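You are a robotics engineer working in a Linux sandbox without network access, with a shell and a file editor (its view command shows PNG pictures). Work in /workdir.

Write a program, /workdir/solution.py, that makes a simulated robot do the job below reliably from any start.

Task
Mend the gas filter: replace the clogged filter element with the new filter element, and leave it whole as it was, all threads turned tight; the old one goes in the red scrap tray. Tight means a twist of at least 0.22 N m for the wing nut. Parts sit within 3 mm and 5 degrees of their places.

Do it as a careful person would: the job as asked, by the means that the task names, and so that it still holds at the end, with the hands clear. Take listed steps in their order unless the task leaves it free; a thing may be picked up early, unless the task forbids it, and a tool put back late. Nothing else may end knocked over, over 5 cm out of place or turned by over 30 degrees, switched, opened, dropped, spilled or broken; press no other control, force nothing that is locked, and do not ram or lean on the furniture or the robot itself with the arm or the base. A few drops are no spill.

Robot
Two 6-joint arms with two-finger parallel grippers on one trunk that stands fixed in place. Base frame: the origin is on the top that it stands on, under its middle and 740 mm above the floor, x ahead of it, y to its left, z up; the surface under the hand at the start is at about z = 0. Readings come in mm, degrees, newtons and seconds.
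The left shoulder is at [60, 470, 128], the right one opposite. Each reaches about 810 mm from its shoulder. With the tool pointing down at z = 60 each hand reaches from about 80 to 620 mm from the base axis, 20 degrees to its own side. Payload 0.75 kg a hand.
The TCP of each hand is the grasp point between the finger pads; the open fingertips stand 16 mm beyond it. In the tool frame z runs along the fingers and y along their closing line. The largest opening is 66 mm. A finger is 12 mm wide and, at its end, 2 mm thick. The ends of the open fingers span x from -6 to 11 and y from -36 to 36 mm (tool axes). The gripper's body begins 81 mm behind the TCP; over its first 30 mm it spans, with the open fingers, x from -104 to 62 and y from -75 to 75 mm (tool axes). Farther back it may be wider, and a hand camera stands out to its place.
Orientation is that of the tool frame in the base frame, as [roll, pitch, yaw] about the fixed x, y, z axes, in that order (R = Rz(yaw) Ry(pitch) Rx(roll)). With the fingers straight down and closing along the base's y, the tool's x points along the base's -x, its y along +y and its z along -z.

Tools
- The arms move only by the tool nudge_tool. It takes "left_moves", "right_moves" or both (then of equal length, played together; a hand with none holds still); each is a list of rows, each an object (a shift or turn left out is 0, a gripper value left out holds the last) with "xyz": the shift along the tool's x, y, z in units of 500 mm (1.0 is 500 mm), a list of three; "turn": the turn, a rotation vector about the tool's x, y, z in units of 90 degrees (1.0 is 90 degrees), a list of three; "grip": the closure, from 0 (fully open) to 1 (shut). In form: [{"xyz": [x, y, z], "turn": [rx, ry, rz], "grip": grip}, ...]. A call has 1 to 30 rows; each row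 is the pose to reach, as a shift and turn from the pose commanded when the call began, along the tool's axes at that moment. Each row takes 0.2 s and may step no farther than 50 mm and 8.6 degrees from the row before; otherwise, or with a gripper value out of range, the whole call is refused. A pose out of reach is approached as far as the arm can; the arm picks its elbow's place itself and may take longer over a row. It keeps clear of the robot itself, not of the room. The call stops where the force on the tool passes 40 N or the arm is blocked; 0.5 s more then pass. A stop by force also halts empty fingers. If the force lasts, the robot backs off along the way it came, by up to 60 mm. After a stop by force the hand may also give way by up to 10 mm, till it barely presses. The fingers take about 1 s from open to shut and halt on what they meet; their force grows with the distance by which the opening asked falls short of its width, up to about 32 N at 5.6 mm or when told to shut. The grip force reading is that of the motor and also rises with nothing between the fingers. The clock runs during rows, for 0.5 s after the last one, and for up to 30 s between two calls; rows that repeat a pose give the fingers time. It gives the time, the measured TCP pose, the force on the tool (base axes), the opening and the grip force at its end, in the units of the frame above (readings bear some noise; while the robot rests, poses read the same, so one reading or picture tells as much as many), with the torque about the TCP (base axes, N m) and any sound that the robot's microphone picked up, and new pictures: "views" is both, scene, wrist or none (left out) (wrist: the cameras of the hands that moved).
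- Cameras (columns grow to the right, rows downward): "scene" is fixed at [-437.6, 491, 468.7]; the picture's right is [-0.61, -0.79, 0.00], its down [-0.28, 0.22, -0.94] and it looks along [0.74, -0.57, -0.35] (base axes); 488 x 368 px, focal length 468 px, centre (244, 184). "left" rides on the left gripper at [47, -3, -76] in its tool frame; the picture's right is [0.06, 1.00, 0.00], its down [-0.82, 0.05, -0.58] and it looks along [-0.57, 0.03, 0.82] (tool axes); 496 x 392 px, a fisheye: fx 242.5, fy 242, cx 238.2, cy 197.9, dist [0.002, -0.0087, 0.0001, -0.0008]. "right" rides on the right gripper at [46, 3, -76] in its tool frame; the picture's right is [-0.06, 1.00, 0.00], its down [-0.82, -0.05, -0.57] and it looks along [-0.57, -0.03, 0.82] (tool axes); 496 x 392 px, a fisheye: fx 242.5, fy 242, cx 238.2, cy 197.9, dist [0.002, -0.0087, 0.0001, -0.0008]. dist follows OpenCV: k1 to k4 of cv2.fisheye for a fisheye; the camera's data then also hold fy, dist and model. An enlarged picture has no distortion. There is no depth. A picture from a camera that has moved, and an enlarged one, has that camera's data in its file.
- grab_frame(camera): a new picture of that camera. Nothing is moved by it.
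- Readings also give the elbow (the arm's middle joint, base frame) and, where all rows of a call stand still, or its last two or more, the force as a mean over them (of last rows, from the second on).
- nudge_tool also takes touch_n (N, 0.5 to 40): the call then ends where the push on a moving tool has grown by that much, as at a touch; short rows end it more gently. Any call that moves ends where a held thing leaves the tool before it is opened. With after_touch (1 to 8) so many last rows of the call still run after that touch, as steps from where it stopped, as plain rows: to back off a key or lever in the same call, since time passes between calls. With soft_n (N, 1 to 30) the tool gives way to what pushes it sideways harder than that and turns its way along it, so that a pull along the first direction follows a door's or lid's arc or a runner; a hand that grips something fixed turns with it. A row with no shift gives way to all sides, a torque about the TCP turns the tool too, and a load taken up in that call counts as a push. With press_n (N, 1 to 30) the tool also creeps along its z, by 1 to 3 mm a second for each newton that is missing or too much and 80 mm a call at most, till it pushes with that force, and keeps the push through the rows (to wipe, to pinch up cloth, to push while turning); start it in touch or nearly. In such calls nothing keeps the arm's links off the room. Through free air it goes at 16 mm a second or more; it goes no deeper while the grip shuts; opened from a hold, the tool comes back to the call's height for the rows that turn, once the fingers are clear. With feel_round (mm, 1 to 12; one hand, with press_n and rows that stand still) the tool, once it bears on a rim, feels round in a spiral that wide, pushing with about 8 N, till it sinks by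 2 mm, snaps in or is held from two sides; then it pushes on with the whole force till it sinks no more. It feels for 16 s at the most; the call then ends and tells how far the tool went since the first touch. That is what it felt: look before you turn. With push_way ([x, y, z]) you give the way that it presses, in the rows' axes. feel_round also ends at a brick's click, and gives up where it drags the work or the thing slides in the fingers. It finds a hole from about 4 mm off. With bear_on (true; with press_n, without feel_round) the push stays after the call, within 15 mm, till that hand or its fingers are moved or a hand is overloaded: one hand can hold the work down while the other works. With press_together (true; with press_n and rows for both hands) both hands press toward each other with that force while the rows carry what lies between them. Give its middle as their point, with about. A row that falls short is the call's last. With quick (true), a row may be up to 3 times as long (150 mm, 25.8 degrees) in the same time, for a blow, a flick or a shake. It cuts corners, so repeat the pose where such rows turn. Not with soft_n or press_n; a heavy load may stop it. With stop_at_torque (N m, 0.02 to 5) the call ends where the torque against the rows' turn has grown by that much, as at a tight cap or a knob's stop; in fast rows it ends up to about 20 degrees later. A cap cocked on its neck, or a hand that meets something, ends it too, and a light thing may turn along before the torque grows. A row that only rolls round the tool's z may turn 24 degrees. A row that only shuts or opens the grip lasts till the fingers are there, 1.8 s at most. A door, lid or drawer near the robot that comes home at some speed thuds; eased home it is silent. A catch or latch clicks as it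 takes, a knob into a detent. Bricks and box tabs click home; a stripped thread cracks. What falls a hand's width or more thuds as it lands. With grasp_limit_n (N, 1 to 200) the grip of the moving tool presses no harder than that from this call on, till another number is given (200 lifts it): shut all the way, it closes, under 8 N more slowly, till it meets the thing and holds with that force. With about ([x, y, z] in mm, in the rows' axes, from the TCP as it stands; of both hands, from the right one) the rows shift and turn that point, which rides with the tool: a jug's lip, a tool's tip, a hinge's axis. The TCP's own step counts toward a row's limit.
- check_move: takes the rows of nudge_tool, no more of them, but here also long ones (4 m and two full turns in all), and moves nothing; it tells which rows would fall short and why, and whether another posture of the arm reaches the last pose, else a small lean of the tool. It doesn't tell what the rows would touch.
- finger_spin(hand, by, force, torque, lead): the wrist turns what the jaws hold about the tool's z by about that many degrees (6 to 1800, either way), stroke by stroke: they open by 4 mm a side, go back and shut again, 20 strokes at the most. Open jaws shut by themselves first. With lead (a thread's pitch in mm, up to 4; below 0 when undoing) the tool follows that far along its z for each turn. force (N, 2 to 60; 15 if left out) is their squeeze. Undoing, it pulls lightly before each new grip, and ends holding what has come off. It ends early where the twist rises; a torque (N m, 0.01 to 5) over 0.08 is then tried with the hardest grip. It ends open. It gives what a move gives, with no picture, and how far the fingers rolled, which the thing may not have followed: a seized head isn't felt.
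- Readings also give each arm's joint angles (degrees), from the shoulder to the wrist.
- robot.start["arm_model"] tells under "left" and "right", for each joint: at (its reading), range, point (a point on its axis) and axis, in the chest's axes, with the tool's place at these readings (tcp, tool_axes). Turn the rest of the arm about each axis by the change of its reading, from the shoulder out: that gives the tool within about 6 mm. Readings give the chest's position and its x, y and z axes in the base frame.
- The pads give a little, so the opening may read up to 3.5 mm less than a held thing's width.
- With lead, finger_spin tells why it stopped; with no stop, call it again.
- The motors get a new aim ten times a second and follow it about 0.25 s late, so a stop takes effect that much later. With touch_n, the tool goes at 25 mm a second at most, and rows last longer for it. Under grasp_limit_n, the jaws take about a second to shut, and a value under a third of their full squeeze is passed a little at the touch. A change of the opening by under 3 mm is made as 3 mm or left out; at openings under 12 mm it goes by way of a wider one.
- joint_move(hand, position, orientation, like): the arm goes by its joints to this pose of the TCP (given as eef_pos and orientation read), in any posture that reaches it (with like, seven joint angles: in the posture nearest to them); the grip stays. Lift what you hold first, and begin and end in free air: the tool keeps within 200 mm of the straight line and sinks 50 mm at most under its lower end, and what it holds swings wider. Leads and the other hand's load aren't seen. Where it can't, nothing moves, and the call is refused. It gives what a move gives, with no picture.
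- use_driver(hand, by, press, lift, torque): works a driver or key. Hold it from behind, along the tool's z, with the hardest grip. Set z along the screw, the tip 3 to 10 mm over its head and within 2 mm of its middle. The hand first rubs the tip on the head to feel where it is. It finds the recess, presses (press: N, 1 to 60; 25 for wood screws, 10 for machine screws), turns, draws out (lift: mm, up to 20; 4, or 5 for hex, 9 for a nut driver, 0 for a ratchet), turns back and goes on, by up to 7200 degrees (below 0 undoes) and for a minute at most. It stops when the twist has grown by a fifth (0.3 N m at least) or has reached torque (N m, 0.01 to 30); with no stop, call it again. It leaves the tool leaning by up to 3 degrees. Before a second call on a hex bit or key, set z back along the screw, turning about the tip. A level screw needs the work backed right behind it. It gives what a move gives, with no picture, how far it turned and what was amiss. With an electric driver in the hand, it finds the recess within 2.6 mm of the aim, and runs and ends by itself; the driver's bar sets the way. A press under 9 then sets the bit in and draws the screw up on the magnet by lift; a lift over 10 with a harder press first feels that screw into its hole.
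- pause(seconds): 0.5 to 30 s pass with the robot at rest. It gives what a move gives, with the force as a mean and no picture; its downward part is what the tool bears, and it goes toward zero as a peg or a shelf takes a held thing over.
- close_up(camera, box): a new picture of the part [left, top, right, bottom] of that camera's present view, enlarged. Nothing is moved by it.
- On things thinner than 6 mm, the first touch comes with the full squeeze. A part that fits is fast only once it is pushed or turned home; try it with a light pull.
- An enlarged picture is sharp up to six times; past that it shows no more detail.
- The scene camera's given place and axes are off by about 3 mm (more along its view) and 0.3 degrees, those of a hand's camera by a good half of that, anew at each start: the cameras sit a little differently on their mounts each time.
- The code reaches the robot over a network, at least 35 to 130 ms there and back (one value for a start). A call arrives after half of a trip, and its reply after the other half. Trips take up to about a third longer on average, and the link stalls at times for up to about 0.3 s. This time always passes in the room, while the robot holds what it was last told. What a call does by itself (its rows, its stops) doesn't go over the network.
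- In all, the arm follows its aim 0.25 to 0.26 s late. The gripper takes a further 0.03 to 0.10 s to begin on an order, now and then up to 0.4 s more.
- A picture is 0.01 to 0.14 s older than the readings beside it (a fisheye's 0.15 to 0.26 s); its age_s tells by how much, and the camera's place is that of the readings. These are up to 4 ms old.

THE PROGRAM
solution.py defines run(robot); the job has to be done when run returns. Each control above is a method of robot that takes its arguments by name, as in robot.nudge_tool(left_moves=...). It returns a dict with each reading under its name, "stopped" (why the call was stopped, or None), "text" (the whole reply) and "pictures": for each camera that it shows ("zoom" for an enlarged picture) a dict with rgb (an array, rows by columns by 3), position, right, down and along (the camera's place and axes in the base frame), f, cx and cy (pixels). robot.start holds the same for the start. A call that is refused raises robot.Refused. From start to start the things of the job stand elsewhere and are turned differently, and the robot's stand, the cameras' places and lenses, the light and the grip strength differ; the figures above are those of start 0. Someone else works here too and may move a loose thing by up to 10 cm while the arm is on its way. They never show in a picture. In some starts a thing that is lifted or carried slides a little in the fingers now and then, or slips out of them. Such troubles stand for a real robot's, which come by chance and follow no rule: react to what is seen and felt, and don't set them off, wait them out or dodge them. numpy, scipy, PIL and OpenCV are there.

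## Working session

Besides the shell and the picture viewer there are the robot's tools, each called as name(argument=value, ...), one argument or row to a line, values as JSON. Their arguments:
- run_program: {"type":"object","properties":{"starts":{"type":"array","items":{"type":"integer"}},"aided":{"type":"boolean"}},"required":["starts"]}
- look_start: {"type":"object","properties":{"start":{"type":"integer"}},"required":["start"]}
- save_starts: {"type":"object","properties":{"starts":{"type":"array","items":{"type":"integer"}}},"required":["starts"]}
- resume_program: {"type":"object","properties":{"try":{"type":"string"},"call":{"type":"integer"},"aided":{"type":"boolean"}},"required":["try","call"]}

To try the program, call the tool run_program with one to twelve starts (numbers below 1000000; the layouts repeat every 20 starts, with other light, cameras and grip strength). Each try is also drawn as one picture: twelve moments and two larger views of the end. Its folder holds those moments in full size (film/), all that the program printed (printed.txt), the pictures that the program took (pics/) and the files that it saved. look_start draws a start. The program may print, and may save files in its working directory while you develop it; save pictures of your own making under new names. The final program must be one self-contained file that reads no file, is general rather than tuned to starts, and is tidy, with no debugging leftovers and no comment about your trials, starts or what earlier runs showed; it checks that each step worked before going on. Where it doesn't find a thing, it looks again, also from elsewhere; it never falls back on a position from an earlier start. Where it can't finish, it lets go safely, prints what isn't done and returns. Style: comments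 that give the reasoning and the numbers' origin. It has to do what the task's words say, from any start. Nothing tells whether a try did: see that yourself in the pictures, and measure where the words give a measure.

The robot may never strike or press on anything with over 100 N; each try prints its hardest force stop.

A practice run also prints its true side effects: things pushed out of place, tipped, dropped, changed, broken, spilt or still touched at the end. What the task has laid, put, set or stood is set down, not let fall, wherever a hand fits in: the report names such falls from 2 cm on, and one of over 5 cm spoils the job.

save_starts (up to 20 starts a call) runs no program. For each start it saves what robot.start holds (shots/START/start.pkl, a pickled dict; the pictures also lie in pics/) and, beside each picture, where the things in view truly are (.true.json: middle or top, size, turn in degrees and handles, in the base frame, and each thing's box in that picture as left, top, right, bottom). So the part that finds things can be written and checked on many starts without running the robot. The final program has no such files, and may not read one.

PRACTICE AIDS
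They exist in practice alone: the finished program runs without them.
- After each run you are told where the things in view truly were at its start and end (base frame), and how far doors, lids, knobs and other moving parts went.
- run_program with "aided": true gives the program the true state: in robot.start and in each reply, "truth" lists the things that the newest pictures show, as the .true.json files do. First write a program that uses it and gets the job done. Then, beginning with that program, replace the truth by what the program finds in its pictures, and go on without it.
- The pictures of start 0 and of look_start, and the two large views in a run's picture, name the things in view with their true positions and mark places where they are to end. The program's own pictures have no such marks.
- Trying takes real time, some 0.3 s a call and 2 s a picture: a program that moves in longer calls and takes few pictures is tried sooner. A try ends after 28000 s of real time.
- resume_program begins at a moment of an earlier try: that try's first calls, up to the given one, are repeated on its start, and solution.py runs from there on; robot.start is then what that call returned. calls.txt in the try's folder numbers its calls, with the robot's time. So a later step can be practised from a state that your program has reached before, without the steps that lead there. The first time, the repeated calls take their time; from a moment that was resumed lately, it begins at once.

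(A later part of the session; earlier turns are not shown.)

```bash
cd /workdir && cat src/45_room.py && sed -n 1,330p src/50_job.py
```

```text
# ---------------------------------------------------------------- free room

class Room:
    """Where the table is bare, on a 5 mm grid, and how high things may stand elsewhere."""
    CELL = 5

    def __init__(self):
        x, y = np.arange(-120, 640, self.CELL), np.arange(-600, 380, self.CELL)
        self.points = np.stack([*np.meshgrid(x, y, indexing='ij'), np.zeros((len(x), len(y)))], -1)
        self.bare = np.zeros(self.points.shape[:2], bool)
        self.leaflet = None   # the middle of its front edge, and its axes with x leading back from there

    def at(self, grid, points):
        index = np.round((points[..., :2] - self.points[0, 0, :2]) / self.CELL).astype(int)
        return grid[tuple(np.moveaxis(np.clip(index, 0, np.array(grid.shape) - 1), -1, 0))]

    def take_in(self, view):
        self.bare |= view.match('teal', self.points) > 0.5

    def find_leaflet(self):
        """The leaflet is the only tall thing: a tent 420 mm wide that faces the robot. It shows as a straight
        edge of that length with bare table before it and beside its ends, and none behind."""
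        along = np.linspace(-200, 200, 17)
        marks = [(1, [[-8, y, 0] for y in along]), (-1, [[x, y, 0] for x in (8, 60) for y in along]),
                 (0.5, [[x, y, 0] for x in (5, 15, 25) for y in (-220, 220)])]
        middles, best = np.mgrid[150:570:10, -300:300:10, 0:1].reshape(3, -1).T, 0.85
        for yaw in range(-45, 46, 3):
            score = sum(weight * self.at(self.bare, middles[:, None] + np.array(points) @ about_z(yaw).T).mean(1)
                        for weight, points in marks)
            if score.max() > best:
                best, self.leaflet = score.max(), (middles[score.argmax()], about_z(yaw))
        log('leaflet', best, self.leaflet and (self.leaflet[0], rotvec(self.leaflet[1])[2]))

    def leaflet_height(self, points, margin=8):
        """It is 193 mm deep and 265 high, and its face rises 2 mm for each mm back; its sides are upright."""
        if self.leaflet is None:
            return np.zeros(points.shape[:-1])
        back, along, _ = np.moveaxis((points - self.leaflet[0]) @ self.leaflet[1], -1, 0)
        return np.clip(2 * (back + margin), 0, 265 + margin) * (np.abs(along) < 210 + margin) * (back < 193 + margin)

    def heights(self, columns):
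        """columns: (middle, radius, height) of what is known. Whatever else hides the table is taken to rise
        as steeply as the leaflet."""
        known = np.max([(apart(self.points, middle) < radius) * height for middle, radius, height in columns], axis=0)
        depth = ndimage.distance_transform_edt(~self.bare & (known == 0)) * self.CELL
        return np.max([known, np.where(depth > self.CELL, 2 * depth, 0), self.leaflet_height(self.points)], axis=0)


def hand_points(opening):
    """Points on the underside of the hand, in the tool frame: both fingers, the body and the camera."""
    fingers = [[x, side * (opening / 2 + 2 + 0.5 * up), TIP - up]
               for up in (0, 20, 40, 70) for side in (-1, 1) for x in (-6 - 0.2 * up, 11 + 0.2 * up)]
    body = [[x, y, -81] for x in np.linspace(-104, 62, 7) for y in np.linspace(-75, 75, 7)]
    return np.array(fingers + body + [[x, y, -66] for x in (35, 75) for y in (-22, 22)], float)


# ---------------------------------------------------------------- the job

TRAVEL = 135   # the fingertips cross the table at this height, and a held part with its foot no lower than 125
FLAT = 22.5    # the nut's hub sits firmest in the jaws with the wings this far off the tool's x
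NUT_X = 2.5    # where the hub is held along the tool's x


class Job:
    def __init__(self, robot):
        self.robot = robot
        self.hand, self.other = Hand(robot, 'right'), Hand(robot, 'left')
        self.stud = self.valve_axes = None
        self.room = Room()
        self.nut, self.washer, self.bowl = wing_nut(), fibre_washer(), filter_bowl()
        self.old, self.new = element('clogged element', 'brown'), element('new element', 'yellow')
        self.stand, self.tray = washer_stand(), scrap_tray()
        self.things = [self.nut, self.washer, self.bowl, self.old, self.new, self.stand, self.tray]
        self.held = None

    # ---- the valve, and the hand's true pose

    def on_valve(self, points):
        return np.asarray(points, float) @ self.valve_axes.T + self.stud

    def guess_valve(self, view):
        """The valve's stud and turn from one picture, roughly: round each green patch, try the plate's
        outline at every turn. It should be teal outside, not teal inside and brass beside the coil."""
        def rim(out):
            return np.array([[x, y, 4] for x in (-50 - out, 50 + out) for y in np.linspace(-70, 120, 10)]
                            + [[x, y, 4] for x in np.linspace(-45, 45, 5) for y in (-75 - out, 125 + out)])
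        brass = np.array([[x, y, 46] for x in (-10, 0, 10) for y in (36, 42, 48)])
        offsets = np.array([[x, y, 0] for x in range(-20, 21, 8) for y in range(-20, 21, 8)])
        guesses = []
        for blob in view.blobs(colour('green', view.rgb) > 0.5, least=40)[:4]:
            coil = at_height(view.on_plane(blob.mean(0), 70)[0], 0)
            for yaw in range(0, 360, 5):
                axes = about_z(yaw)
                studs = coil - axes @ [0, 72, 0] + offsets
                score = sum(weight * view.match(name, studs[:, None] + points @ axes.T).mean(1) for weight, name, points
                            in ((1, 'teal', rim(7)), (1, 'grey', rim(-7)), (0.5, 'yellow', brass)))
                guesses.append((score.max(), studs[score.argmax()], yaw))
        return max(guesses, key=lambda g: g[0])[1:] if guesses else None

    def find_valve(self):
        """Finds the valve in a first picture, and anchors all later places to it."""
        hand = self.hand
        view = hand.look()
        guess = self.guess_valve(view)
        if guess is None:
            return False
        stud, yaw = guess
        # The hand's tilt is unknown so far: try several, turning the camera about the valve.
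        fits = [Fit(lambda x: placed(view.moved(x, stud), VALVE, stud, about_z(yaw)), [0, 0, 0, *tilt, 0],
                    [40, 40, 40, 12, 12, 12], (12, 8, 5, 3, 2))
                for tilt in ((0, 0), (7, 0), (-7, 0), (0, 7), (0, -7))]
        fit = max(fits, key=lambda f: f.hits.sum())
        log('find_valve', stud, yaw, fit.x, fit.hits, fit.shares, fit=fit)
        if fit.shares[0] < 0.6 or fit.hits[1:].sum() < 25:
            return False
        # Of the hand's pose, the picture corrects tilt and height; place and heading stay as read.
        turn = rotation(fit.x[3:])
        pos, axes = stud + fit.x[:3] + turn @ (hand.pos - stud), turn @ hand.axes
        back = about_z(-rotvec(turn)[2])
        self.stud, self.valve_axes = at_height(hand.pos + back @ (stud - pos), 0), back @ about_z(yaw)
        hand.learn(at_height(hand.pos, pos[2]), back @ axes, np.diag(1 / np.array([4, 4, 4, 1, 1, 1]) ** 2.0))
        return True

    def sight_valve(self, reaches=(8, 4, 3, 2), sigma=(3, 1.5)):
        """Measures the hand's pose against the valve and learns from it. Returns by how many mm it was off,
        or None if the valve's outline was not seen."""
        hand = self.hand
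        view = hand.look(self.on_valve(np.r_[VALVE[0][0], [[0, 0, 110]]]))
        pivot = hand.pos
        fit = Fit(lambda x: placed(view.moved(x, pivot), VALVE, self.stud, self.valve_axes), np.zeros(6),
                  np.repeat(sigma, 3), reaches)
        log('sight', fit.x, fit.hits, fit.spread, fit=fit)
        if fit.hits[0] < 50 or fit.hits.sum() < 90:
            return None
        hand.learn(pivot + fit.x[:3], rotation(fit.x[3:]) @ hand.axes, fit.information)
        return np.linalg.norm(fit.x[:3])

    def measure_fingers(self):
        """The camera sits up to 4 mm off its given place on the hand; the fingertips show where it is."""
        hand = self.hand
        shape = finger_shape(hand.opening, 14)
        view = hand.look(np.concatenate([solid for solid, *_ in shape]) @ hand.axes.T + hand.pos, margin=18)
        view = hand.view_from(view, np.zeros(3), np.eye(3))
        fit = Fit(lambda x: placed(view.moved(np.r_[x, 0, 0, 0], np.zeros(3)), shape, np.zeros(3)), np.zeros(3),
                  [3, 3, 3], (40, 25, 12, 6, 3))
        log('fingers', fit.x, fit.hits, fit.spread, fit=fit)
        if fit.hits.min() < 30 or fit.spread.max() > 0.5:
            return False
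        hand.mount = hand.mount + fit.x
        return True

    def prepare(self):
        """Clears the left hand away, finds the valve and learns how far the right arm's readings are off."""
        hand, other = self.hand, self.other
        if other.pos[1] < 400:
            other.go(np.array([270, 440, max(other.pos[2], 300)]), DOWN, within=20)
        hand.set_opening(24)
        for x, y, yaw in ((220, -300, -30), (220, -300, -70), (260, -360, -30), (190, -150, 150), (200, -200, 0)):
            hand.go(np.array([x, y, 295.]), upright(yaw), within=10)
            if self.measure_fingers():   # it needs bare table behind the fingers
                break
        else:
            raise Trouble('the fingertips were not seen')
        hand.set_opening(66)
        for x, y in ((190, -150), (230, -110), (150, -100), (260, -200), (150, -220)):
            hand.go(np.array([x, y, 295.]), DOWN, within=10)
            if self.find_valve():
                break
        else:
            raise Trouble('the valve was not found')
        good = 0
        for offset, yaw in (((0, 0, 215), 0), ((-10, -60, 175), 50), ((0, 0, 145), 100), ((0, -30, 160), -60),
                            ((0, 0, 145), 0), ((-20, -40, 170), 20), ((0, 0, 145), 60), ((0, 0, 145), 0)):
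            self.move_to(*self.pose(self.on_valve(offset), yaw), within=6)
            off = self.sight_valve((40, 25, 12, 6, 3, 2) if good < 2 else (20, 10, 5, 3, 2), (10, 4))
            good += off is not None
            log('errors', hand.errors)
            if good >= 5 and off is not None and off < 2:
                break
        else:
            raise Trouble('the arm could not be measured against the valve')
        for thing, z in ((self.old, CUP_FLOOR), (self.bowl, CUP_FLOOR), (self.washer, BOWL_TOP), (self.nut, NUT_SEAT)):
            thing.place, thing.on_stud = at_height(self.stud, z), True

    # ---- getting about

    def pose(self, point, yaw, offset=(PAD_X, 0, TIP)):
        """The hand's pose that brings `offset` (in the tool frame) to that point: upright, or leaning
        outward just enough to reach it."""
        out = at_height(point - self.hand.chain.points[0], 0)
        for lean in range(0, 50, 2):
            axes = rotation(lean * np.cross(out / np.linalg.norm(out), UP)) @ upright(yaw)
            if self.hand.reaches(point - axes @ offset, axes):
                return point - axes @ offset, axes
        raise Trouble('a place is out of reach')

    def move_to(self, pos, axes, **options):
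        """Straight to a pose. A turn of the wrist goes in halves, so that it never takes the way past its stop."""
        hand = self.hand
        turn = yaw_of(axes) - yaw_of(hand.axes)
        if abs(turn) > 150:
            hand.step(hand.pos, hand.axes @ about_z(-turn / 2))
        hand.go(pos, axes, **options)

    def travel(self, point, yaw):
        """Up, and across at a height that clears the valve and the leaflet; ends over the point."""
        hand = self.hand
        offset = self.held.grip[0] if self.held else np.array([PAD_X, 0, TIP])
        now, was = hand.pos + hand.axes @ offset, yaw_of(hand.axes)
        swept = np.array([(hand_points(66) - offset) @ upright(was + k * (yaw - was)).T
                          + at_height(now + k * (point - now), 0) for k in np.linspace(0, 1, 12)])
        over = self.room.leaflet_height(swept, 15) - swept[..., 2]
        height = max(TRAVEL - 10 * bool(self.held), point[2])
        if over.max() > height: log('      travel higher', over.max(), over[-1].max())
        if now[2] < max(height, over.max()) - 6:
            self.move_to(*self.pose(at_height(now, max(height, over.max())), was, offset), within=5)
        if over.max() > height:
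            self.move_to(*self.pose(at_height(point, over.max()), yaw, offset), within=5)
        self.move_to(*self.pose(at_height(point, max(height, over[-1].max())), yaw, offset))

    def columns(self, but=()):
        """What is known to stand on the table: valve, the robot's mast and right arm, and the loose things."""
        fixed = [(self.on_valve([x, y, 0]), 38, 5) for x in (-22, 22) for y in range(-50, 101, 25)]
        fixed += [(self.on_valve([0, y, 0]), radius, height) for y, radius, height in
                  ((-50, 20, 46), (0, 30, 62), (0, 25, 110), (36, 25, 46), (72, 26, 86), (110, 20, 46))]
        fixed += [(np.zeros(3), 55, 70), (np.zeros(3), 40, 400), (self.hand.chain.points[0], 75, 400)]
        return fixed + [(t.place, t.radius + 4, 0.1 if t in but else t.place[2] + t.height) for t in self.things
                        if t.place is not None and t is not self.held]

    def clearance(self, heights, pos, axes, opening):
        """How far the hand stays from all else at that pose, up to 20 mm; below 0 if it may touch."""
        points = hand_points(opening) @ axes.T + pos
        for margin in range(20, 0, -5):
            near = self.room.at(ndimage.maximum_filter(heights, 2 * margin // Room.CELL + 1), points)
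            if (near <= np.maximum(points[:, 2] - margin / 2, 0)).all():
                return margin
        return min(0, (points[:, 2] - self.room.at(heights, points)).min())

    def best_yaw(self, point, opening, yaws, but=()):
        """The first of these yaws that keeps the hand clearest of all else, with the least lean."""
        heights = self.room.heights(self.columns(but))
        scores = np.full(len(yaws), -1000.0)
        for k, yaw in enumerate(yaws):
            try:
                pos, axes = self.pose(point, yaw)
            except Trouble:
                continue
            scores[k] = self.clearance(heights, pos, axes, opening) - 2 * angle_between(axes[:, 2], -UP)
        log('best_yaw', yaws[int(scores.argmax())], scores.round().astype(int))
        return yaws[int(scores.argmax())]

    YAWS = [0, 20, -20, 45, -45, 70, -70, 90, 110, 135, 160, 180]

    # ---- finding things

    def spot(self, view, thing, z):
        """The likeliest places of a thing in a wide picture, by the colours of its rings, the best first."""
        step = max(2, thing.marks[0][1] / 3.5)
        grid = np.mgrid[-60:560:step, -520:340:step, z:z + 1].reshape(3, -1).T
        name, radius, height = thing.marks[0]
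        grid = grid[view.match(name, grid[:, None] + ring(radius, height, n=2)).max(1) > 0.5]
        if not len(grid):
            return []
        score = np.prod([view.match(name, grid[:, None] + ring(radius, height, n=12)).mean(1)
                         for name, radius, height in thing.marks], axis=0)
        found = []
        while score.max() > 0.3 and len(found) < 3:
            found.append(grid[score.argmax()])
            log('  spot', thing.name, found[-1], score.max())
            score[apart(grid, found[-1]) < thing.radius + 10] = 0
        return found

    def wing_angle(self, view, place):
        """The turn of the nut at which its wings' long upper edges lie on the strongest edges of the picture."""
        edge = np.array([[side * r, 0, np.interp(r, [5, 10.9, 17], [9, 19.2, 19.2])]
                         for side in (-1, 1) for r in np.arange(7, 16.6, 0.8)])
        angles = np.arange(0, 180, 1.5)
        across = np.array([[0, y, 0] for y in (-2.2, -1.0, 1.0, 2.2)])
        points = np.einsum('aij,pkj->apki', rotation(np.outer(angles, UP)), edge[:, None] + across) + place
        rgb = view.sample(view.project(points.reshape(-1, 3))).reshape(points.shape)
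        contrast = np.linalg.norm(rgb[:, :, [0, 3]] - rgb[:, :, [1, 2]], axis=-1)
        score = np.minimum(contrast, 40).mean(axis=(1, 2))
        log('  wings', angles[score.argmax()], score.max(), np.max(score[np.abs(wrap(angles - angles[score.argmax()], 180)) > 20]))
        return angles[score.argmax()]

    def measure(self, thing, guess, sigma=6):
        """Fits the thing's outline in an enlarged picture; if it is there, that is its place from now on."""
        view = self.hand.look(guess + cylinder(thing.radius + 12, 0, thing.height))
        reaches = [max(2, int(mm * view.scale(guess))) for mm in (0.7 * sigma, 0.4 * sigma, 1.2, 0.6)] + [2]

        def fit_from(start, shape):
            return Fit(lambda x: placed(view, shape, x[:3], about_z(x[3])), start, [sigma, sigma, 1.2, 20], reaches)
        if thing is self.nut:
            place = fit_from([*guess, 0], thing.shape[:2]).x[:3]
            reaches = reaches[2:]
            starts = [[*place, self.wing_angle(view, place)]]
        else:
            starts = [[*guess, thing.yaw + turn] for turn in ((0, 30, 60) if thing is self.stand else (0,))]
        fit = max((fit_from(start, thing.shape) for start in starts), key=lambda f: f.hits.sum())
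        log('measure ' + thing.name, fit.x, fit.x[:3] - guess, fit.hits, fit.shares, fit.spread, fit=fit, data=keep_data(view, guess))
        if fit.shares[0] < 0.5 or fit.hits.sum() < 25 or abs(fit.x[2] - guess[2]) > 5:
            return False
        thing.place, thing.yaw = fit.x[:3], fit.x[3]
        return True

    def look_for_tray(self, view):
        """The tray is the one red patch of 140 by 110 mm; seen aslant, its walls add up to 30 mm."""
        for blob in view.blobs(colour('red', view.rgb) > 0.5, least=600):
            middle, sides, _ = cv2.minAreaRect(view.on_plane(blob, 22)[:, :2].astype(np.float32))
            log('  tray', middle, sides)
            if 98 < min(sides) < 140 and 128 < max(sides) < 175:
                self.tray.place = at_height(middle, 0)
                return True
        return False

    def look_for(self, thing, view):
        if thing is self.tray:
            return self.look_for_tray(view)
        levels = (PEG_FOOT, 0) if thing is self.washer else (0,)
        return any(self.measure(thing, guess) for z in levels for guess in self.spot(view, thing, z))

    def survey(self, wanted):
        """Looks over the table from several high places, till all the wanted things are found."""
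        wanted = list(wanted)
        for k, (x, y, z, yaw) in enumerate(((170, -40, 280, 0), (290, -130, 280, 0), (190, -260, 280, 0),
                                            (170, -150, 280, 150), (200, 0, 220, 90), (300, -300, 270, -40),
                                            (170, -300, 200, 150), (330, -60, 200, 60))):
            self.travel(np.array([x, y, z], float), yaw)
            view = self.hand.look()
            self.room.take_in(view)
            log('survey', k, data=keep_data(view))
            if k == 3 and not self.surveyed:
                self.room.find_leaflet()
            wanted = [thing for thing in wanted if not self.look_for(thing, view)]
            if not wanted and (k >= 3 or self.surveyed):
                self.surveyed = True
                return
        raise Trouble('not found: ' + ', '.join(thing.name for thing in wanted))

    surveyed = False

    def find(self, thing):
        """Ends over the thing with its place freshly measured; someone may have moved it."""
        for _ in range(3):
            before = thing.place
            self.travel(at_height(before, 200 if thing is self.tray else 0), 0)
            view = self.hand.look()
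            self.room.take_in(view)
            if not (thing.shape and self.measure(thing, before) or self.look_for(thing, view)):
                self.survey([thing])
            if apart(thing.place, before) < 25:
                return
        raise Trouble('the %s does not stay in its place' % thing.name)

    # ---- holding things

    def foot(self):
        return self.hand.pos + self.hand.axes @ self.held.grip[0]

    def yaw_of_held(self):
        return np.degrees(np.arctan2(*(self.hand.axes @ self.held.grip[1])[1::-1, 0]))

    def pose_of_held(self, foot, yaw):
        """The hand's pose at which the held thing stands upright with its foot there."""
        origin, axes = self.held.grip
        hand_axes = upright(yaw) @ swing(axes[:, 2], -UP)
        return foot - hand_axes @ origin, hand_axes

    def close_on(self, thing):
        hand = self.hand
        hand.relax()
        hand.set_opening(0, grasp_limit_n=thing.squeeze)
        show(hand, '  shut on ' + thing.name)
        if abs(hand.opening - thing.width) > 1.6:
            hand.set_opening(min(66, thing.width + 26))
            return False
        origin = hand.axes.T @ (thing.place - hand.pos)
        thing.grip = (origin * [1, 0, 1], hand.axes.T @ about_z(thing.yaw))   # the jaws centre it
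        self.held = thing
        return True

    def check_grip(self):
        """Measures how the held thing lies in the fingers; it may have slid."""
        hand, thing = self.hand, self.held
        origin, axes = thing.grip
        view = hand.look((cylinder(thing.radius + 6, -3, thing.height) @ axes.T + origin) @ hand.axes.T + hand.pos)
```

```bash
cd /workdir && sed -n 331,640p src/50_job.py; cat dev/hook.py dev/main.py dev/v.sh dev/lib.py
```

```text
        if abs(hand.opening - thing.width) > 5:
            raise Lost('the %s slipped out of the fingers' % thing.name)
        view = hand.view_from(view, np.zeros(3), np.eye(3))
        top = thing.height * 0.5 * axes[:, 2]

        def pose(x):
            turn = rotation(x[3:])
            return origin + top + x[:3] - turn @ top, turn @ axes

        def fit_from(dx, dz, sigma, reaches):
            return Fit(lambda x: placed(view, thing.shape, *pose(x)), [dx, 0, dz, 0, 0, 0], sigma, reaches)
        fit = fit_from(0, 0, [1, 0.5, 1, 0.3, 0.5, 5], (8, 4, 3, 2))
        slid = max((fit_from(dx, dz, [3, 1, 3, 0.3, 3, 8], (16, 10, 5, 3, 2))
                    for dz in (0, 3, 6, 9) for dx in (0, -2, 2, -4, 4)), key=lambda f: f.hits.sum())
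        log('   ', fit.x, fit.hits, slid.x, slid.hits)
        if slid.hits.sum() > 1.15 * fit.hits.sum():
            fit = slid
        log('grip ' + thing.name, fit.x, 'origin', pose(fit.x)[0], fit.hits, fit.shares, fit.spread, fit=fit, data=keep_data(view, thing.grip))
        if fit.hits.sum() < 30:
            return False
        thing.grip = pose(fit.x)
        return True

    def let_go(self):
        hand, thing = self.hand, self.held
        thing.place = self.foot()
        thing.yaw = self.yaw_of_held()
        self.held = thing.grip = None
        hand.set_opening(min(66, thing.width + 20))
        hand.go(hand.pos - hand.axes[:, 2] * (thing.height - thing.tips + 14), hand.axes, pace=8)

    def take(self, thing):
        """Picks a thing up, from the stud or from wherever it now stands."""
        hand = self.hand
        opening = min(66, thing.width + 26)
        for _ in range(4):
            if thing.on_stud:
                yaw = self.valve_yaw()
                self.travel(self.stud, yaw)
                self.sight_valve()
            else:
                hand.set_opening(66)
                self.find(thing)
                yaws = self.YAWS
                if thing is self.nut:
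                    yaws = sorted((60 + wrap(thing.yaw + turn) for turn in np.add.outer([-60, 120], [-FLAT, FLAT]).flat), key=abs)
                yaw = self.best_yaw(thing.place + UP * thing.tips, opening, yaws, but=[thing, self.stand])
                self.travel(thing.place, yaw)
                self.move_to(*self.pose(thing.place + UP * (thing.height + 12), yaw), within=2)
                before = thing.place
                if not self.measure(thing, before, 3) or apart(thing.place, before) > 10:
                    continue
            hand.set_opening(opening)
            offset = (NUT_X if thing is self.nut else PAD_X, 0, TIP)
            if thing.on_stud:
                self.move_to(*self.pose(thing.place + UP * (thing.height + 6), yaw, offset), within=1.5)
            tips = at_height(thing.place, max(thing.place[2] + thing.tips, 0.5))
            self.move_to(*self.pose(tips, yaw, offset), within=1.2, pace=8)
            if not self.close_on(thing):
                continue
            clear = STUD_TOP + 8 if thing.on_stud else thing.place[2] + 15
            thing.on_stud, axes = False, hand.axes
            while self.foot()[2] < clear - 3:   # in short steps, each set right sideways: it slides up a stud
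                hand.step(hand.pos + at_height(thing.place, min(clear, self.foot()[2] + 15)) - self.foot(), axes, pace=5)
            self.check_grip()
            return
        raise Trouble('the %s could not be picked up' % thing.name)

    def valve_yaw(self):
        return wrap(rotvec(self.valve_axes)[2], 180)

    def set_down(self, foot, yaw, pose=None):
        """Lowers the held thing till it stands at that place, and lets go."""
        hand = self.hand
        pos, axes = pose or self.pose_of_held(foot, yaw)
        self.move_to(pos + UP * 5, axes, within=2, pace=15)
        hand.nudge([{}] * 6, press_n=4, push_way=list(hand.axes.T @ -UP))
        hand.slack = np.zeros(6)
        show(hand, '  set down, foot %s' % self.foot())
        self.let_go()

    def park(self):
        """Stands the held thing on bare table near the valve, well away from all else."""
        thing, room = self.held, self.room
        for _ in range(4):
            free = ndimage.distance_transform_edt(room.heights(self.columns()) == 0) * Room.CELL
            reach = apart(room.points, self.hand.chain.points[0])
            score = np.minimum(free, 80) - 0.1 * apart(room.points, self.stud) - 1000 * ((reach < 230) | (reach > 520))
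            place = room.points[np.unravel_index(score.argmax(), score.shape)]
            log('park', thing.name, place, room.at(free, place))
            self.travel(place + [45, 0, 0], 0)   # beyond it, so that the held thing does not hide it
            near = apart(room.points, place) < 36
            if self.hand.look().match('teal', room.points[near]).mean() > 0.9:
                break
            room.bare[near] = False   # something has been put there meanwhile
        else:
            raise Trouble('no bare place was found for the ' + thing.name)
        yaw = self.best_yaw(place + UP * thing.tips, 66, self.YAWS)
        self.travel(place, yaw)
        self.check_grip()
        self.set_down(place, yaw)
        if not self.measure(thing, at_height(thing.place, 0), 3):
            log('not seen after parking')

    def lower_over(self, axis, yaw, top, seat):
        """Lowers the held thing over a pin at `axis`, till its foot is at `seat`. Its hole meets the pin
        with the foot at `top`. Returns whether it went on."""
        hand = self.hand
        pos, axes = self.pose_of_held(at_height(axis, top + 3), yaw)
        hand.go(pos, axes, within=1.5, pace=8)
        hand.go(pos, axes, within=0.6, z_within=1.5, tries=5, pace=8)
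        log('  over pin', self.foot() - at_height(axis, top))
        wanted = self.foot()[2]
        for k in range(12):
            stride = min(2.5, wanted - (top - 4))
            wanted -= stride
            wiggle = (about_z(135 * k) @ [0.25 * (k - 2), 0, 0]) if stride < 0.1 else 0
            hand.step(at_height(pos + wiggle, hand.pos[2] - stride), axes, pace=2)
            log('  lower', k, self.foot() - at_height(axis, top), 'F', hand.force, 'w', hand.opening)
            if self.foot()[2] < top - 2.5:
                break
        else:
            hand.go(at_height(pos, pos[2] + 6), axes, pace=8)
            return False
        while wanted > seat - 1.4:
            stride = min(8, wanted - seat + 1.5)
            wanted -= stride
            hand.step(at_height(pos, hand.pos[2] - stride), axes, pace=3)
            log('  on', self.foot() - at_height(axis, seat), 'F', hand.force, 'w', hand.opening)
        return True

    def onto_stand(self):
        self.find(self.stand)
        yaw = self.best_yaw(self.stand.place + UP * PEG_FOOT, 48, self.YAWS, but=[self.stand])
        self.travel(self.stand.place, yaw)
        for _ in range(4):
            self.move_to(*self.pose_of_held(self.stand.place + UP * 45 - upright(yaw)[:, 0] * 18, yaw))
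            self.check_grip()
            if not self.measure(self.stand, self.stand.place, 3):
                self.find(self.stand)
                continue
            z = self.stand.place[2]
            if self.lower_over(self.stand.place, yaw, z + PEG_TOP, z + PEG_FOOT):
                self.let_go()
                self.measure(self.washer, self.stand.place + UP * PEG_FOOT, 3)
                return
        raise Trouble('the washer would not go onto its stand')

    def scrap(self):
        self.find(self.tray)
        foot = at_height(self.tray.place, 4)
        yaw = self.best_yaw(foot + UP * self.old.tips, 54, self.YAWS, but=[self.tray])
        self.travel(foot, yaw)
        pos, axes = self.pose(foot, yaw, self.old.grip[0])
        lean = np.arccos(-axes[2, 2])
        log('scrap', foot, np.degrees(lean))
        self.set_down(foot, yaw, (pos + UP * self.old.radius * np.sin(lean), axes))
        log('in tray', data=keep_data(self.hand.look(foot + cylinder(50, 0, 32)), foot))

    def onto_stud(self):
        thing, yaw = self.held, self.valve_yaw()
        top, seat = {self.new: (STUD_TOP, CUP_FLOOR), self.bowl: (STUD_TOP - 36, CUP_FLOOR),
                     self.washer: (STUD_TOP, BOWL_TOP)}[thing]
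        self.travel(self.stud, yaw)
        for _ in range(4):
            self.move_to(*self.pose_of_held(at_height(self.stud, STUD_TOP + 8), yaw), within=1.5)
            self.sight_valve()
            self.check_grip()
            if self.lower_over(self.stud, yaw, top, seat):
                self.let_go()
                thing.place, thing.on_stud = at_height(self.stud, seat), True
                self.sight_valve()
                log('placed ' + thing.name, data=keep_data(self.hand.look(thing.place + cylinder(32, 0, thing.height)), thing.place))
                return
        raise Trouble('the %s would not go onto the stud' % thing.name)

    # ---- the wing nut

    def see_wings(self):
        nut = self.nut
        view = self.hand.look(nut.place + cylinder(22, 0, 20))
        nut.yaw = self.wing_angle(view, nut.place)
        log('nut', nut.yaw, data=keep_data(view, nut.place))

    def grip_nut(self, near):
        """Takes the nut on the stud by its hub, with the hand's yaw as near to `near` as the wings allow."""
        hand, nut = self.hand, self.nut
        for _ in range(3):
            yaws = [near + wrap(nut.yaw + side * FLAT - near, 180) + more for side in (-1, 1) for more in (-180, 0, 180)]
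            yaw = min((y for y in yaws if abs(hand.q[0] - y) < 168), key=lambda y: abs(y - near))
            tips = at_height(self.stud, max(nut.place[2] + 1, 105))
            if abs(yaw - yaw_of(hand.axes)) > 5:
                hand.roll(yaw_of(hand.axes) - yaw)
            hand.go(*self.pose(tips, yaw, (NUT_X, 0, TIP)), within=1.2, z_within=1.4, pace=8)
            if self.close_on(nut):
                return
            hand.set_opening(50)
            self.sight_valve()
            self.see_wings()
        raise Trouble('the wing nut could not be gripped')

    def turn_nut(self, angle, **options):
        """Turns the held nut clockwise about its own axis; on the thread it moves 1 mm a turn."""
        hand, nut = self.hand, self.nut
        before = hand.q[5]
        stopped = hand.roll(angle, about=[*nut.grip[0][:2], 0], **options)
        nut.yaw -= hand.q[5] - before
        nut.place = nut.place - UP * (hand.q[5] - before) / 360
        show(hand, '  rolled')
        return stopped

    def release_nut(self):
        self.held = None
        self.hand.set_opening(50)   # the wings span 36 mm, so the open fingers can go round them

    def pull_nut(self):
        """Pulls the held nut lightly upward, and tells whether it came."""
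        hand = self.hand
        before = hand.pos[2]
        hand.nudge([{}] * 8, press_n=4, push_way=[0, 0, -1])
        hand.slack = np.zeros(6)
        show(hand, '  pulled %.1f' % (hand.pos[2] - before))
        return hand.pos[2] > before + 5

    def unscrew(self):
        hand, nut = self.hand, self.nut
        self.travel(self.stud, self.valve_yaw())
        self.sight_valve()
        self.see_wings()
        self.travel(self.stud, -65)
        self.sight_valve()
        hand.set_opening(50)
        for stroke in range(20):
            self.grip_nut(-65)
            # Its 6 mm of thread would end just with a half turn, and it might fall as the fingers open.
            self.turn_nut(-min(180 if stroke else 225, hand.q[5] + 170))
            if nut.place[2] > STUD_TOP - 1.5 and self.pull_nut():
                nut.on_stud = False
                hand.go(hand.pos + UP * 10, hand.axes)
                return
            self.release_nut()
        raise Trouble('the wing nut does not come off')

    def start_thread(self):
        """Sets the held nut on the stud and gives it its first turns, till a light pull no longer lifts it."""
        hand, nut = self.hand, self.nut
        self.travel(self.stud, 0)
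        yaw = hand.q[0] + 130
        self.travel(self.stud, yaw)
        for _ in range(5):
            self.move_to(*self.pose_of_held(at_height(self.stud, STUD_TOP + 8), yaw), within=1.5)
            self.sight_valve()
            self.check_grip()
            pos, axes = self.pose_of_held(at_height(self.stud, STUD_TOP + 2), yaw)
            hand.go(pos, axes, within=0.6, z_within=1.5, pace=4)
            log('  over stud', self.foot() - at_height(self.stud, STUD_TOP))
            hand.step(pos - UP * 4.5, axes, pace=1)
            log('  pressed', self.foot() - at_height(self.stud, STUD_TOP), hand.force, hand.torque)
            peek(self)
            nut.place, nut.yaw = at_height(self.stud, STUD_TOP), self.yaw_of_held()
            self.turn_nut(270, pace=16)
            log('  turned', self.foot() - at_height(self.stud, STUD_TOP), hand.force, hand.torque)
            peek(self)
            hand.relax()
            if not self.pull_nut():
                return
        raise Trouble('the wing nut would not start on its thread')

    def screw_on(self):
        hand, nut = self.hand, self.nut
        self.start_thread()
        idle = []
        for stroke in range(16):
            self.release_nut()
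            self.grip_nut(125)
            stopped = self.turn_nut(180, pace=22.5 if nut.place[2] > NUT_SEAT + 1.5 else 8, stop_at_torque=0.12)
            if stopped:
                break
            idle.append(hand.torque[2])
        log('  idle', np.array(idle), 'left', nut.place[2] - NUT_SEAT)
        peek(self)
        for k in range(20):
            self.turn_nut(3)
            hand.rest(1)
            show(hand, '  tighter')
            if hand.torque[2] > 0.42:
                break
        peek(self)
        hand.nudge([{'turn': [0, 0, -3 / 90]}])
        self.let_go()

    def mend(self):
        self.prepare()
        self.survey([self.new, self.stand, self.tray])
        self.unscrew()
        self.park()
        for thing, deliver in ((self.washer, self.onto_stand), (self.bowl, self.park), (self.old, self.scrap),
                               (self.new, self.onto_stud), (self.bowl, self.onto_stud), (self.washer, self.onto_stud),
                               (self.nut, self.screw_on)):
            log('=====', thing.name, deliver.__name__)
            self.take(thing)
            deliver()
            peek(self)
        self.travel(self.stud + [0, -60, 200], 0)


import os, pickle, time
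from PIL import Image
np.set_printoptions(precision=2, suppress=True, linewidth=220)
_out = open('dbg.txt', 'a') if '_start' in os.path.basename(os.getcwd()) else None
_state = {'n': 0, 'calls': 0, 'job': None, 'truth': None}
def draw_fit(fit, scale=1):
    v0 = fit.parts[0][0]
    im = cv2.resize(np.clip(v0.rgb, 0, 255).astype(np.uint8), None, fx=scale, fy=scale, interpolation=cv2.INTER_CUBIC)
    for (v, V, *_), e in zip(fit.parts, fit.edges):
        if v.rgb is not v0.rgb: continue
        a, b, t = Edges._outline(v, V)
        for pts, col in ((v.project(V[a] * (1 - t) + V[b] * t), (255, 0, 255)), (e.pixels, (0, 255, 0))):
            for p in pts:
                if np.abs(p).max() < 2000: cv2.circle(im, tuple(int(x) for x in np.round((p + .5) * scale - .5)), 0 if scale < 2 else 1, col, -1)
    return im
def log(*a, fit=None, data=None):
    tag = ''
    if _out and fit is not None:
        os.makedirs('fits', exist_ok=True); _state['n'] += 1
        tag = 'fits/%03d_%s.jpg' % (_state['n'], str(a[0]).split()[0]); Image.fromarray(draw_fit(fit)).save(tag, quality=92)
    if _out and data is not None:
        os.makedirs('data', exist_ok=True); _state['n'] += 1
        t = 'data/%03d_%s.pkl' % (_state['n'], str(a[0]).split()[0]); pickle.dump(data, open(t, 'wb')); tag += ' ' + t
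    print('[%d]' % _state['calls'], *[round(float(x), 2) if isinstance(x, (float, np.floating)) else x for x in a], tag, file=_out, flush=True)
class Spy:
    def __init__(s, robot): s._r = robot; s.start = robot.start; s.Refused = robot.Refused; s.truth = {}; s._take(robot.start)
    def _take(s, r):
        for t in r.get('truth') or []: s.truth[t['name']] = t
    def __getattr__(s, n):
        f = getattr(s._r, n)
        def g(**k):
            r = f(**k); _state['calls'] += 1; s._take(r)
            extra = [l for l in r.get('text', '').split('\n') if not l.startswith(('clock', 'left_', 'right_', 'chest', 'right joints', 'left joints')) and 'f, cx and cy' not in l and 'stops so far' not in l and l.strip()]
            if r.get('stopped') or (extra and n not in ('grab_frame', 'close_up')): log('  >>', n, r.get('stopped'), extra)
            return r
        return g
def show(h, tag=''):
    log(tag, 'pos', h.pos, 'rot', rotvec(h.axes @ DOWN.T), 'F', h.force, 'T', h.torque, 'w', h.opening, h.reply.get('right_gripper_force'), 'q6', h.q[5], 't', h.reply['clock'])
def side(robot, P, half=25, names=()):
    v = View(robot.start['pictures']['scene']); u = v.project(P)[0]
    r = robot.close_up(camera='scene', box=[int(u[0] - half * 1.33), int(u[1] - half), int(u[0] + half * 1.33), int(u[1] + half)])
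    for t in r.get('truth') or []:
        if any(n in t['name'] for n in names): log('   truth', t['name'], t.get('centre'), 'yaw', t['yaw'], 'tilt', t.get('tilt'), t.get('foot_top_z'))
def keep_data(view, extra=None):
    j = _state['job']
    return dict(view=view.__dict__, extra=extra, pos=j.hand.pos, axes=j.hand.axes, opening=j.hand.opening, stud=j.stud, valve_axes=j.valve_axes, truth=dict(j.robot.truth))
def peek(job, thing=None):
    if not job.robot.truth: return
    P = job.hand.read_pos + job.hand.read_axes @ [0, 0, 20]
    v = View(job.robot.start['pictures']['scene']); u = np.clip(v.project(P)[0], 45, v.size - 45)
    r = job.robot.close_up(camera='scene', box=[int(u[0] - 40), int(u[1] - 30), int(u[0] + 40), int(u[1] + 30)])
    job.robot.grab_frame(camera='right')
    for t in job.robot.truth.values():
        key = (t.get('centre'), t['yaw'], t.get('tilt'))
        if _state.get(t['name']) != key: log('      truth', t['name'], t.get('centre'), 'yaw', t['yaw'], 'tilt', t.get('tilt'), t.get('foot_top_z'))
        _state[t['name']] = key
def run(robot):
    robot=Spy(robot)
    job=Job(robot);_state['job']=job
    try:
        job.mend()
        print('done')
    except Exception as e:
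        import traceback
        log(traceback.format_exc());print('FAILED',repr(e)[:200])
        peek(job)
# view a run's log: sh dev/v.sh runs/NNN_startS [from-pattern]
cut -c1-230 $1/dbg.txt | sed 's/ fits\/\([0-9]*\)_[a-z_]*.jpg/ f\1/; s/ data\/\([0-9]*\)_[a-z_]*.pkl/ d\1/' | grep -v "rolled\|shut on wing\|errors" | sed -n "/${2:-.}/,\$p"
import sys,os,glob,pickle,json
import numpy as np
_src=''.join(open(f).read() for f in sorted(glob.glob('/workdir/src/*.py')))+open('/workdir/dev/hook.py').read()
exec(compile(_src,'src','exec'),globals())
def load(f):
    d=pickle.load(open(f,'rb'));v=View.__new__(View);v.__dict__.update(d['view']);d['v']=v;return d
def draw(v,solids,scale=2,col=(255,0,255),im=None,crop=None):
    if im is None: im=cv2.resize(np.clip(v.rgb,0,255).astype(np.uint8),None,fx=scale,fy=scale,interpolation=cv2.INTER_CUBIC)
    for V in solids:
        a,b,t=Edges._outline(v,V)
        for p in v.project(V[a]*(1-t)+V[b]*t):
            if np.abs(p).max()<2000: cv2.circle(im,tuple(int(x) for x in np.round((p+.5)*scale-.5)),1 if scale>1 else 0,col,-1)
    return im
def tile(ims,out,cols=3):
    w=max(i.shape[1] for i in ims);h=max(i.shape[0] for i in ims)
    M=np.zeros((h*((len(ims)+cols-1)//cols),w*cols,3),np.uint8)
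    for k,i in enumerate(ims): M[(k//cols)*h:(k//cols)*h+i.shape[0],(k%cols)*w:(k%cols)*w+i.shape[1]]=i
    Image.fromarray(M).save(out)
def crop(im,v,P,half,scale):
    u=((v.project(P)[0]+.5)*scale).astype(int);x0=max(u[0]-half,0);y0=max(u[1]-half,0)
    return im[y0:y0+2*half,x0:x0+2*half]
```

```bash
cd /workdir && for s in 10 11 12 15; do echo "== $s"; grep -n "idle" -B6 -A60 runs/019_start$s/dbg.txt | grep -v "rolled" | grep "tighter\|idle\|truth\|>>" | cut -c1-200 | awk '{ if ($0 ~ /tighter/) { sub(/.*F \[/,"F ["); print } else print }' | head -32; done
```

```text
== 10
230-[559]   >> nudge_tool stopped in row 11 (right hand): the torque grew by the amount asked; the commanded pose is now the measured one ['stopped in row 11 (right hand): the torque grew by the amoun
232:[559]   idle [0.09 0.06 0.13 0.12 0.05 0.06 0.05 0.04 0.05 0.1 ] left 0.39 
233-[561]       truth red fibre washer [270.0, -159.0, 101.0] yaw -87.0 tilt 0 [100.0, 103.0] 
234-[561]       truth wing nut [270.0, -160.0, 112.0] yaw 57.0 tilt 0 [103.0, 122.0] 
F [ 1.4  0.6 -0.6] T [-0.04  0.11  0.08] w 13.0 32.5 q6 20.18 t 702.4 
F [0.9 0.6 2.5] T [-0.1   0.12  0.1 ] w 13.0 33.3 q6 23.08 t 704.9 
F [ 1.2 -0.7  2.1] T [-0.09  0.15  0.11] w 13.0 32.9 q6 26.36 t 707.3 
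F [0.4 1.8 2.4] T [-0.03  0.13  0.11] w 13.0 32.8 q6 29.06 t 709.8 
F [1.9 3.1 0.8] T [-0.29  0.09  0.16] w 13.0 32.4 q6 31.82 t 712.2 
F [0.7 0.1 0.1] T [0.03 0.02 0.1 ] w 13.1 33.2 q6 34.94 t 714.7 
F [1.3 2.2 4.9] T [-0.34  0.11  0.19] w 13.1 32.8 q6 37.43 t 717.1 
F [0.7 0.5 1.6] T [-0.09  0.11  0.17] w 13.1 33.1 q6 40.31 t 719.5 
F [2.3 4.6 5.3] T [-0.29  0.19  0.22] w 13.2 33.0 q6 43.14 t 722.0 
F [3.1 3.6 3.3] T [-0.21  0.21  0.23] w 13.3 33.0 q6 46.57 t 724.4 
F [-0.5 -1.6 -0.4] T [ 0.27 -0.23  0.2 ] w 13.4 32.4 q6 49.11 t 726.8 
F [ 0.8 -0.6  2.7] T [-0.09  0.01  0.28] w 13.4 33.4 q6 51.99 t 729.2 
F [0.9 2.8 3. ] T [-0.27 -0.03  0.26] w 13.6 33.1 q6 54.59 t 731.7 
F [1.6 1.7 1.8] T [-0.42 -0.08  0.35] w 13.7 32.7 q6 57.17 t 734.1 
F [2.6 5.5 2.6] T [-0.4   0.02  0.36] w 13.8 33.0 q6 60.3 t 736.6 
F [1.3 1.5 2.9] T [-0.34 -0.04  0.4 ] w 13.9 32.8 q6 63.13 t 739.0 
F [1.9 1.6 1.5] T [-0.31 -0.12  0.46] w 13.9 32.9 q6 65.68 t 741.5 
269-[597]       truth red fibre washer [270.0, -159.0, 101.0] yaw -88.0 tilt 0 [100.0, 103.0] 
270-[597]       truth wing nut [270.0, -160.0, 112.0] yaw 23.0 tilt 0 [103.0, 122.0] 
== 11
245-[573]   >> nudge_tool stopped in row 11 (right hand): the torque grew by the amount asked; the commanded pose is now the measured one ['stopped in row 11 (right hand): the torque grew by the amoun
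247:[573]   idle [0.03 0.05 0.06 0.02 0.04 0.05 0.02 0.07 0.06 0.07] left 0.38 
248-[575]       truth red fibre washer [271.0, -59.0, 101.0] yaw -90.0 tilt 0 [100.0, 103.0] 
249-[575]       truth wing nut [270.0, -60.0, 112.0] yaw -164.0 tilt 0 [103.0, 122.0] 
F [-2.2 -3.9  0.2] T [ 0.2  -0.03  0.07] w 13.0 29.0 q6 24.5 t 747.5 
F [-1.4 -4.1 -0.3] T [ 0.32 -0.08  0.09] w 13.2 28.7 q6 27.29 t 749.9 
F [0.9 0.6 1.4] T [-0.14  0.02  0.13] w 13.2 29.0 q6 30.13 t 752.6 
F [0.9 0.4 0.3] T [0.05 0.02 0.1 ] w 13.2 28.5 q6 33.46 t 755.0 
F [-1.7 -3.5  0. ] T [ 0.1  -0.06  0.14] w 13.2 29.1 q6 36.01 t 757.5 
F [0.2 0.  0.5] T [-0.17  0.03  0.24] w 13.2 28.9 q6 38.8 t 760.0 
F [ 0.3 -1.6  0.2] T [-0.07 -0.08  0.22] w 13.2 28.7 q6 41.68 t 762.4 
F [-1.7 -4.7  0.4] T [ 0.32 -0.07  0.16] w 13.2 28.9 q6 45.04 t 764.9 
F [ 0.5 -0.1  0.3] T [-0.13  0.02  0.2 ] w 13.5 29.0 q6 47.72 t 767.4 
F [-1.8 -4.9 -0.2] T [ 0.28 -0.06  0.15] w 13.8 29.8 q6 50.83 t 769.9 
F [2.2 2.6 1.4] T [-0.23  0.02  0.18] w 13.8 29.2 q6 54.02 t 772.4 
F [3.2 5.3 5.3] T [-0.33  0.04  0.16] w 13.8 29.1 q6 56.93 t 774.9 
F [1.3 1.3 1.5] T [-0.06  0.11  0.14] w 13.8 28.8 q6 59.93 t 777.3 
F [1.7 1.2 0.8] T [-0.06  0.09  0.13] w 13.8 29.3 q6 63.21 t 779.8 
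F [3.9 5.1 3.7] T [-0.32  0.07  0.11] w 13.8 29.3 q6 66.1 t 782.2 
F [1.1 0.  0.3] T [-0.04  0.04  0.04] w 13.8 29.0 q6 69.4 t 784.7 
F [3.6 5.5 3.2] T [-0.3   0.05  0.08] w 13.5 29.5 q6 72.67 t 787.2 
F [ 2.1  1.3 -0.6] T [-0.01  0.05 -0.02] w 13.2 29.1 q6 75.91 t 789.6 
F [1.3 1.  1.2] T [-0.09  0.01 -0.03] w 13.2 28.7 q6 78.98 t 792.3 
F [ 1.3  1.2 -0.4] T [0.04 0.01 0.04] w 13.2 28.1 q6 81.65 t 794.9 
290-[617]       truth red fibre washer [271.0, -59.0, 101.0] yaw -91.0 tilt 0 [100.0, 103.0] 
291-[617]       truth wing nut [270.0, -60.0, 112.0] yaw 180.0 tilt 0 [103.0, 122.0] 
== 12
221-[540]   >> nudge_tool stopped in row 12 (right hand): the torque grew by the amount asked; the commanded pose is now the measured one ['stopped in row 12 (right hand): the torque grew by the amoun
223:[540]   idle [0.08 0.06 0.05 0.06 0.07 0.04 0.08 0.13 0.08 0.07] left 0.38 
224-[542]       truth red fibre washer [171.0, -161.0, 101.0] yaw -91.0 tilt 0 [100.0, 103.0] 
225-[542]       truth wing nut [170.0, -160.0, 112.0] yaw 69.0 tilt 0 [103.0, 122.0] 
F [0.6 1.8 1.7] T [-0.18  0.11  0.11] w 12.9 33.0 q6 24.16 t 681.6 
F [0.8 2.2 1.2] T [-0.18  0.08  0.11] w 12.9 33.6 q6 26.88 t 684.1 
F [0.9 1.1 1.3] T [-0.16  0.12  0.15] w 12.9 32.9 q6 30.03 t 686.5 
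F [-0.3 -3.   0.6] T [ 0.32 -0.15  0.21] w 12.9 32.8 q6 32.73 t 688.9 
F [1.2 2.2 3.5] T [-0.35  0.    0.19] w 13.1 32.5 q6 35.35 t 691.3 
F [0.4 2.9 3.8] T [-0.27  0.02  0.2 ] w 13.1 33.0 q6 38.36 t 693.7 
F [1.1 0.3 2.1] T [-0.17  0.04  0.17] w 13.1 32.7 q6 41.34 t 696.1 
F [-0.5 -1.5 -0.9] T [ 0.11 -0.18  0.26] w 13.3 33.3 q6 43.88 t 698.5 
F [1.5 0.5 0.9] T [-0.14  0.05  0.22] w 13.4 32.6 q6 47.24 t 700.9 
F [1.3 3.  3.6] T [-0.42 -0.04  0.27] w 13.4 32.5 q6 49.87 t 703.3 
F [1.5 2.5 3.6] T [-0.4  -0.07  0.32] w 13.6 33.3 q6 52.71 t 705.7 
F [1.4 3.2 2.8] T [-0.47 -0.08  0.34] w 13.8 32.5 q6 55.39 t 708.1 
F [0.2 2.4 3.4] T [-0.34 -0.07  0.33] w 13.8 32.9 q6 58.14 t 710.5 
F [0.8 2.3 2.5] T [-0.42 -0.08  0.36] w 13.9 33.4 q6 61.12 t 712.9 
F [1.2 2.6 3. ] T [-0.46 -0.06  0.39] w 13.9 32.4 q6 63.83 t 715.3 
F [1.4 2.9 2.8] T [-0.5  -0.07  0.41] w 13.9 32.6 q6 66.5 t 717.7 
F [1.9 2.2 3.6] T [-0.49  0.02  0.46] w 13.9 32.6 q6 69.37 t 720.1 
260-[578]       truth wing nut [170.0, -160.0, 112.0] yaw 37.0 tilt 0 [103.0, 122.0] 
== 15
232-[535]   >> nudge_tool stopped in row 12 (right hand): the torque grew by the amount asked; the commanded pose is now the measured one ['stopped in row 12 (right hand): the torque grew by the amoun
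234:[535]   idle [0.08 0.1  0.02 0.06 0.12 0.07 0.07 0.07 0.03 0.02] left 0.36 
235-[537]       truth red fibre washer [220.0, -160.0, 101.0] yaw -90.0 tilt 0 [100.0, 103.0] 
236-[537]       truth wing nut [220.0, -160.0, 112.0] yaw -168.0 tilt 0 [103.0, 122.0] 
F [-0.6 -0.8  0.4] T [ 0.02 -0.15  0.15] w 12.9 33.0 q6 31.45 t 673.5 
F [-0.1  0.6  0.7] T [-0.06 -0.04  0.16] w 13.2 32.5 q6 34.33 t 676.0 
F [-0.3 -0.2  0.2] T [ 0.21 -0.15  0.19] w 13.2 32.7 q6 37.05 t 678.4 
F [1.3 1.7 0. ] T [-0.11 -0.06  0.2 ] w 13.2 33.1 q6 40.05 t 680.8 
F [-0.9 -1.8 -0.9] T [ 0.26 -0.09  0.23] w 13.2 32.6 q6 43.22 t 683.1 
F [1.  2.1 0.5] T [0.01 0.01 0.19] w 13.4 33.3 q6 45.82 t 685.5 
F [1.8 4.  0.7] T [-0.16 -0.02  0.18] w 13.4 33.0 q6 49.03 t 687.9 
F [2.5 4.  2.2] T [-0.24  0.06  0.18] w 13.7 32.9 q6 52.26 t 690.3 
F [1.1 3.5 1.3] T [-0.15  0.04  0.14] w 13.7 33.2 q6 55.14 t 692.8 
F [2.2 3.2 0.9] T [-0.08  0.01  0.13] w 13.7 33.3 q6 58.17 t 695.1 
F [ 0.8  2.1 -0.3] T [-0.06 -0.06  0.19] w 13.7 32.7 q6 61.18 t 697.5 
F [0.4 0.7 0.8] T [ 0.03 -0.1   0.12] w 13.7 32.9 q6 64.56 t 699.9 
F [-0.8 -0.8  0.8] T [-0.04 -0.06  0.12] w 13.7 33.0 q6 67.54 t 702.5 
F [0.8 1.  1.3] T [-0.1  -0.02  0.04] w 13.7 33.1 q6 70.6 t 704.9 
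F [0.7 0.7 1.8] T [-0.09 -0.03  0.06] w 13.4 32.8 q6 74.02 t 707.4 
F [2.2 1.8 1.3] T [-0.18 -0.02  0.01] w 13.2 32.3 q6 77.47 t 709.8 
F [1.3 1.6 0. ] T [-0.12 -0.09 -0.01] w 13.2 32.6 q6 80.33 t 712.2 
F [ 2.   0.6 -0.1] T [-0.15 -0.05  0.03] w 12.9 33.4 q6 82.88 t 714.6 
F [ 0.2 -2.1  0.3] T [ 0.13 -0.09  0.14] w 12.9 33.2 q6 85.32 t 717.1 
F [3.8 4.6 4.7] T [-0.35  0.11  0.17] w 12.9 33.1 q6 87.58 t 719.5 
277-[579]       truth wing nut [220.0, -160.0, 112.0] yaw -178.0 tilt 0 [103.0, 122.0] 
```

```bash
cd /workdir && ls runs/019_start11 && cat runs/019_start11/printed.txt | head -30; ls runs/019_start11/film | head -20; ls runs/ | tail -15
```

```text
calls.txt
data
dbg.txt
film
film.png
fits
pics
printed.txt
solution.py
done
00_0s.png
01_37s.png
02_71s.png
03_95s.png
04_135s.png
05_189s.png
06_263s.png
07_363s.png
08_502s.png
09_587s.png
10_690s.png
11_802s.png
018_start4
018_start6
018_start7
018_start8
018_start9
019_start10
019_start11
019_start12
019_start13
019_start14
019_start15
019_start16
019_start17
019_start18
019_start19
```

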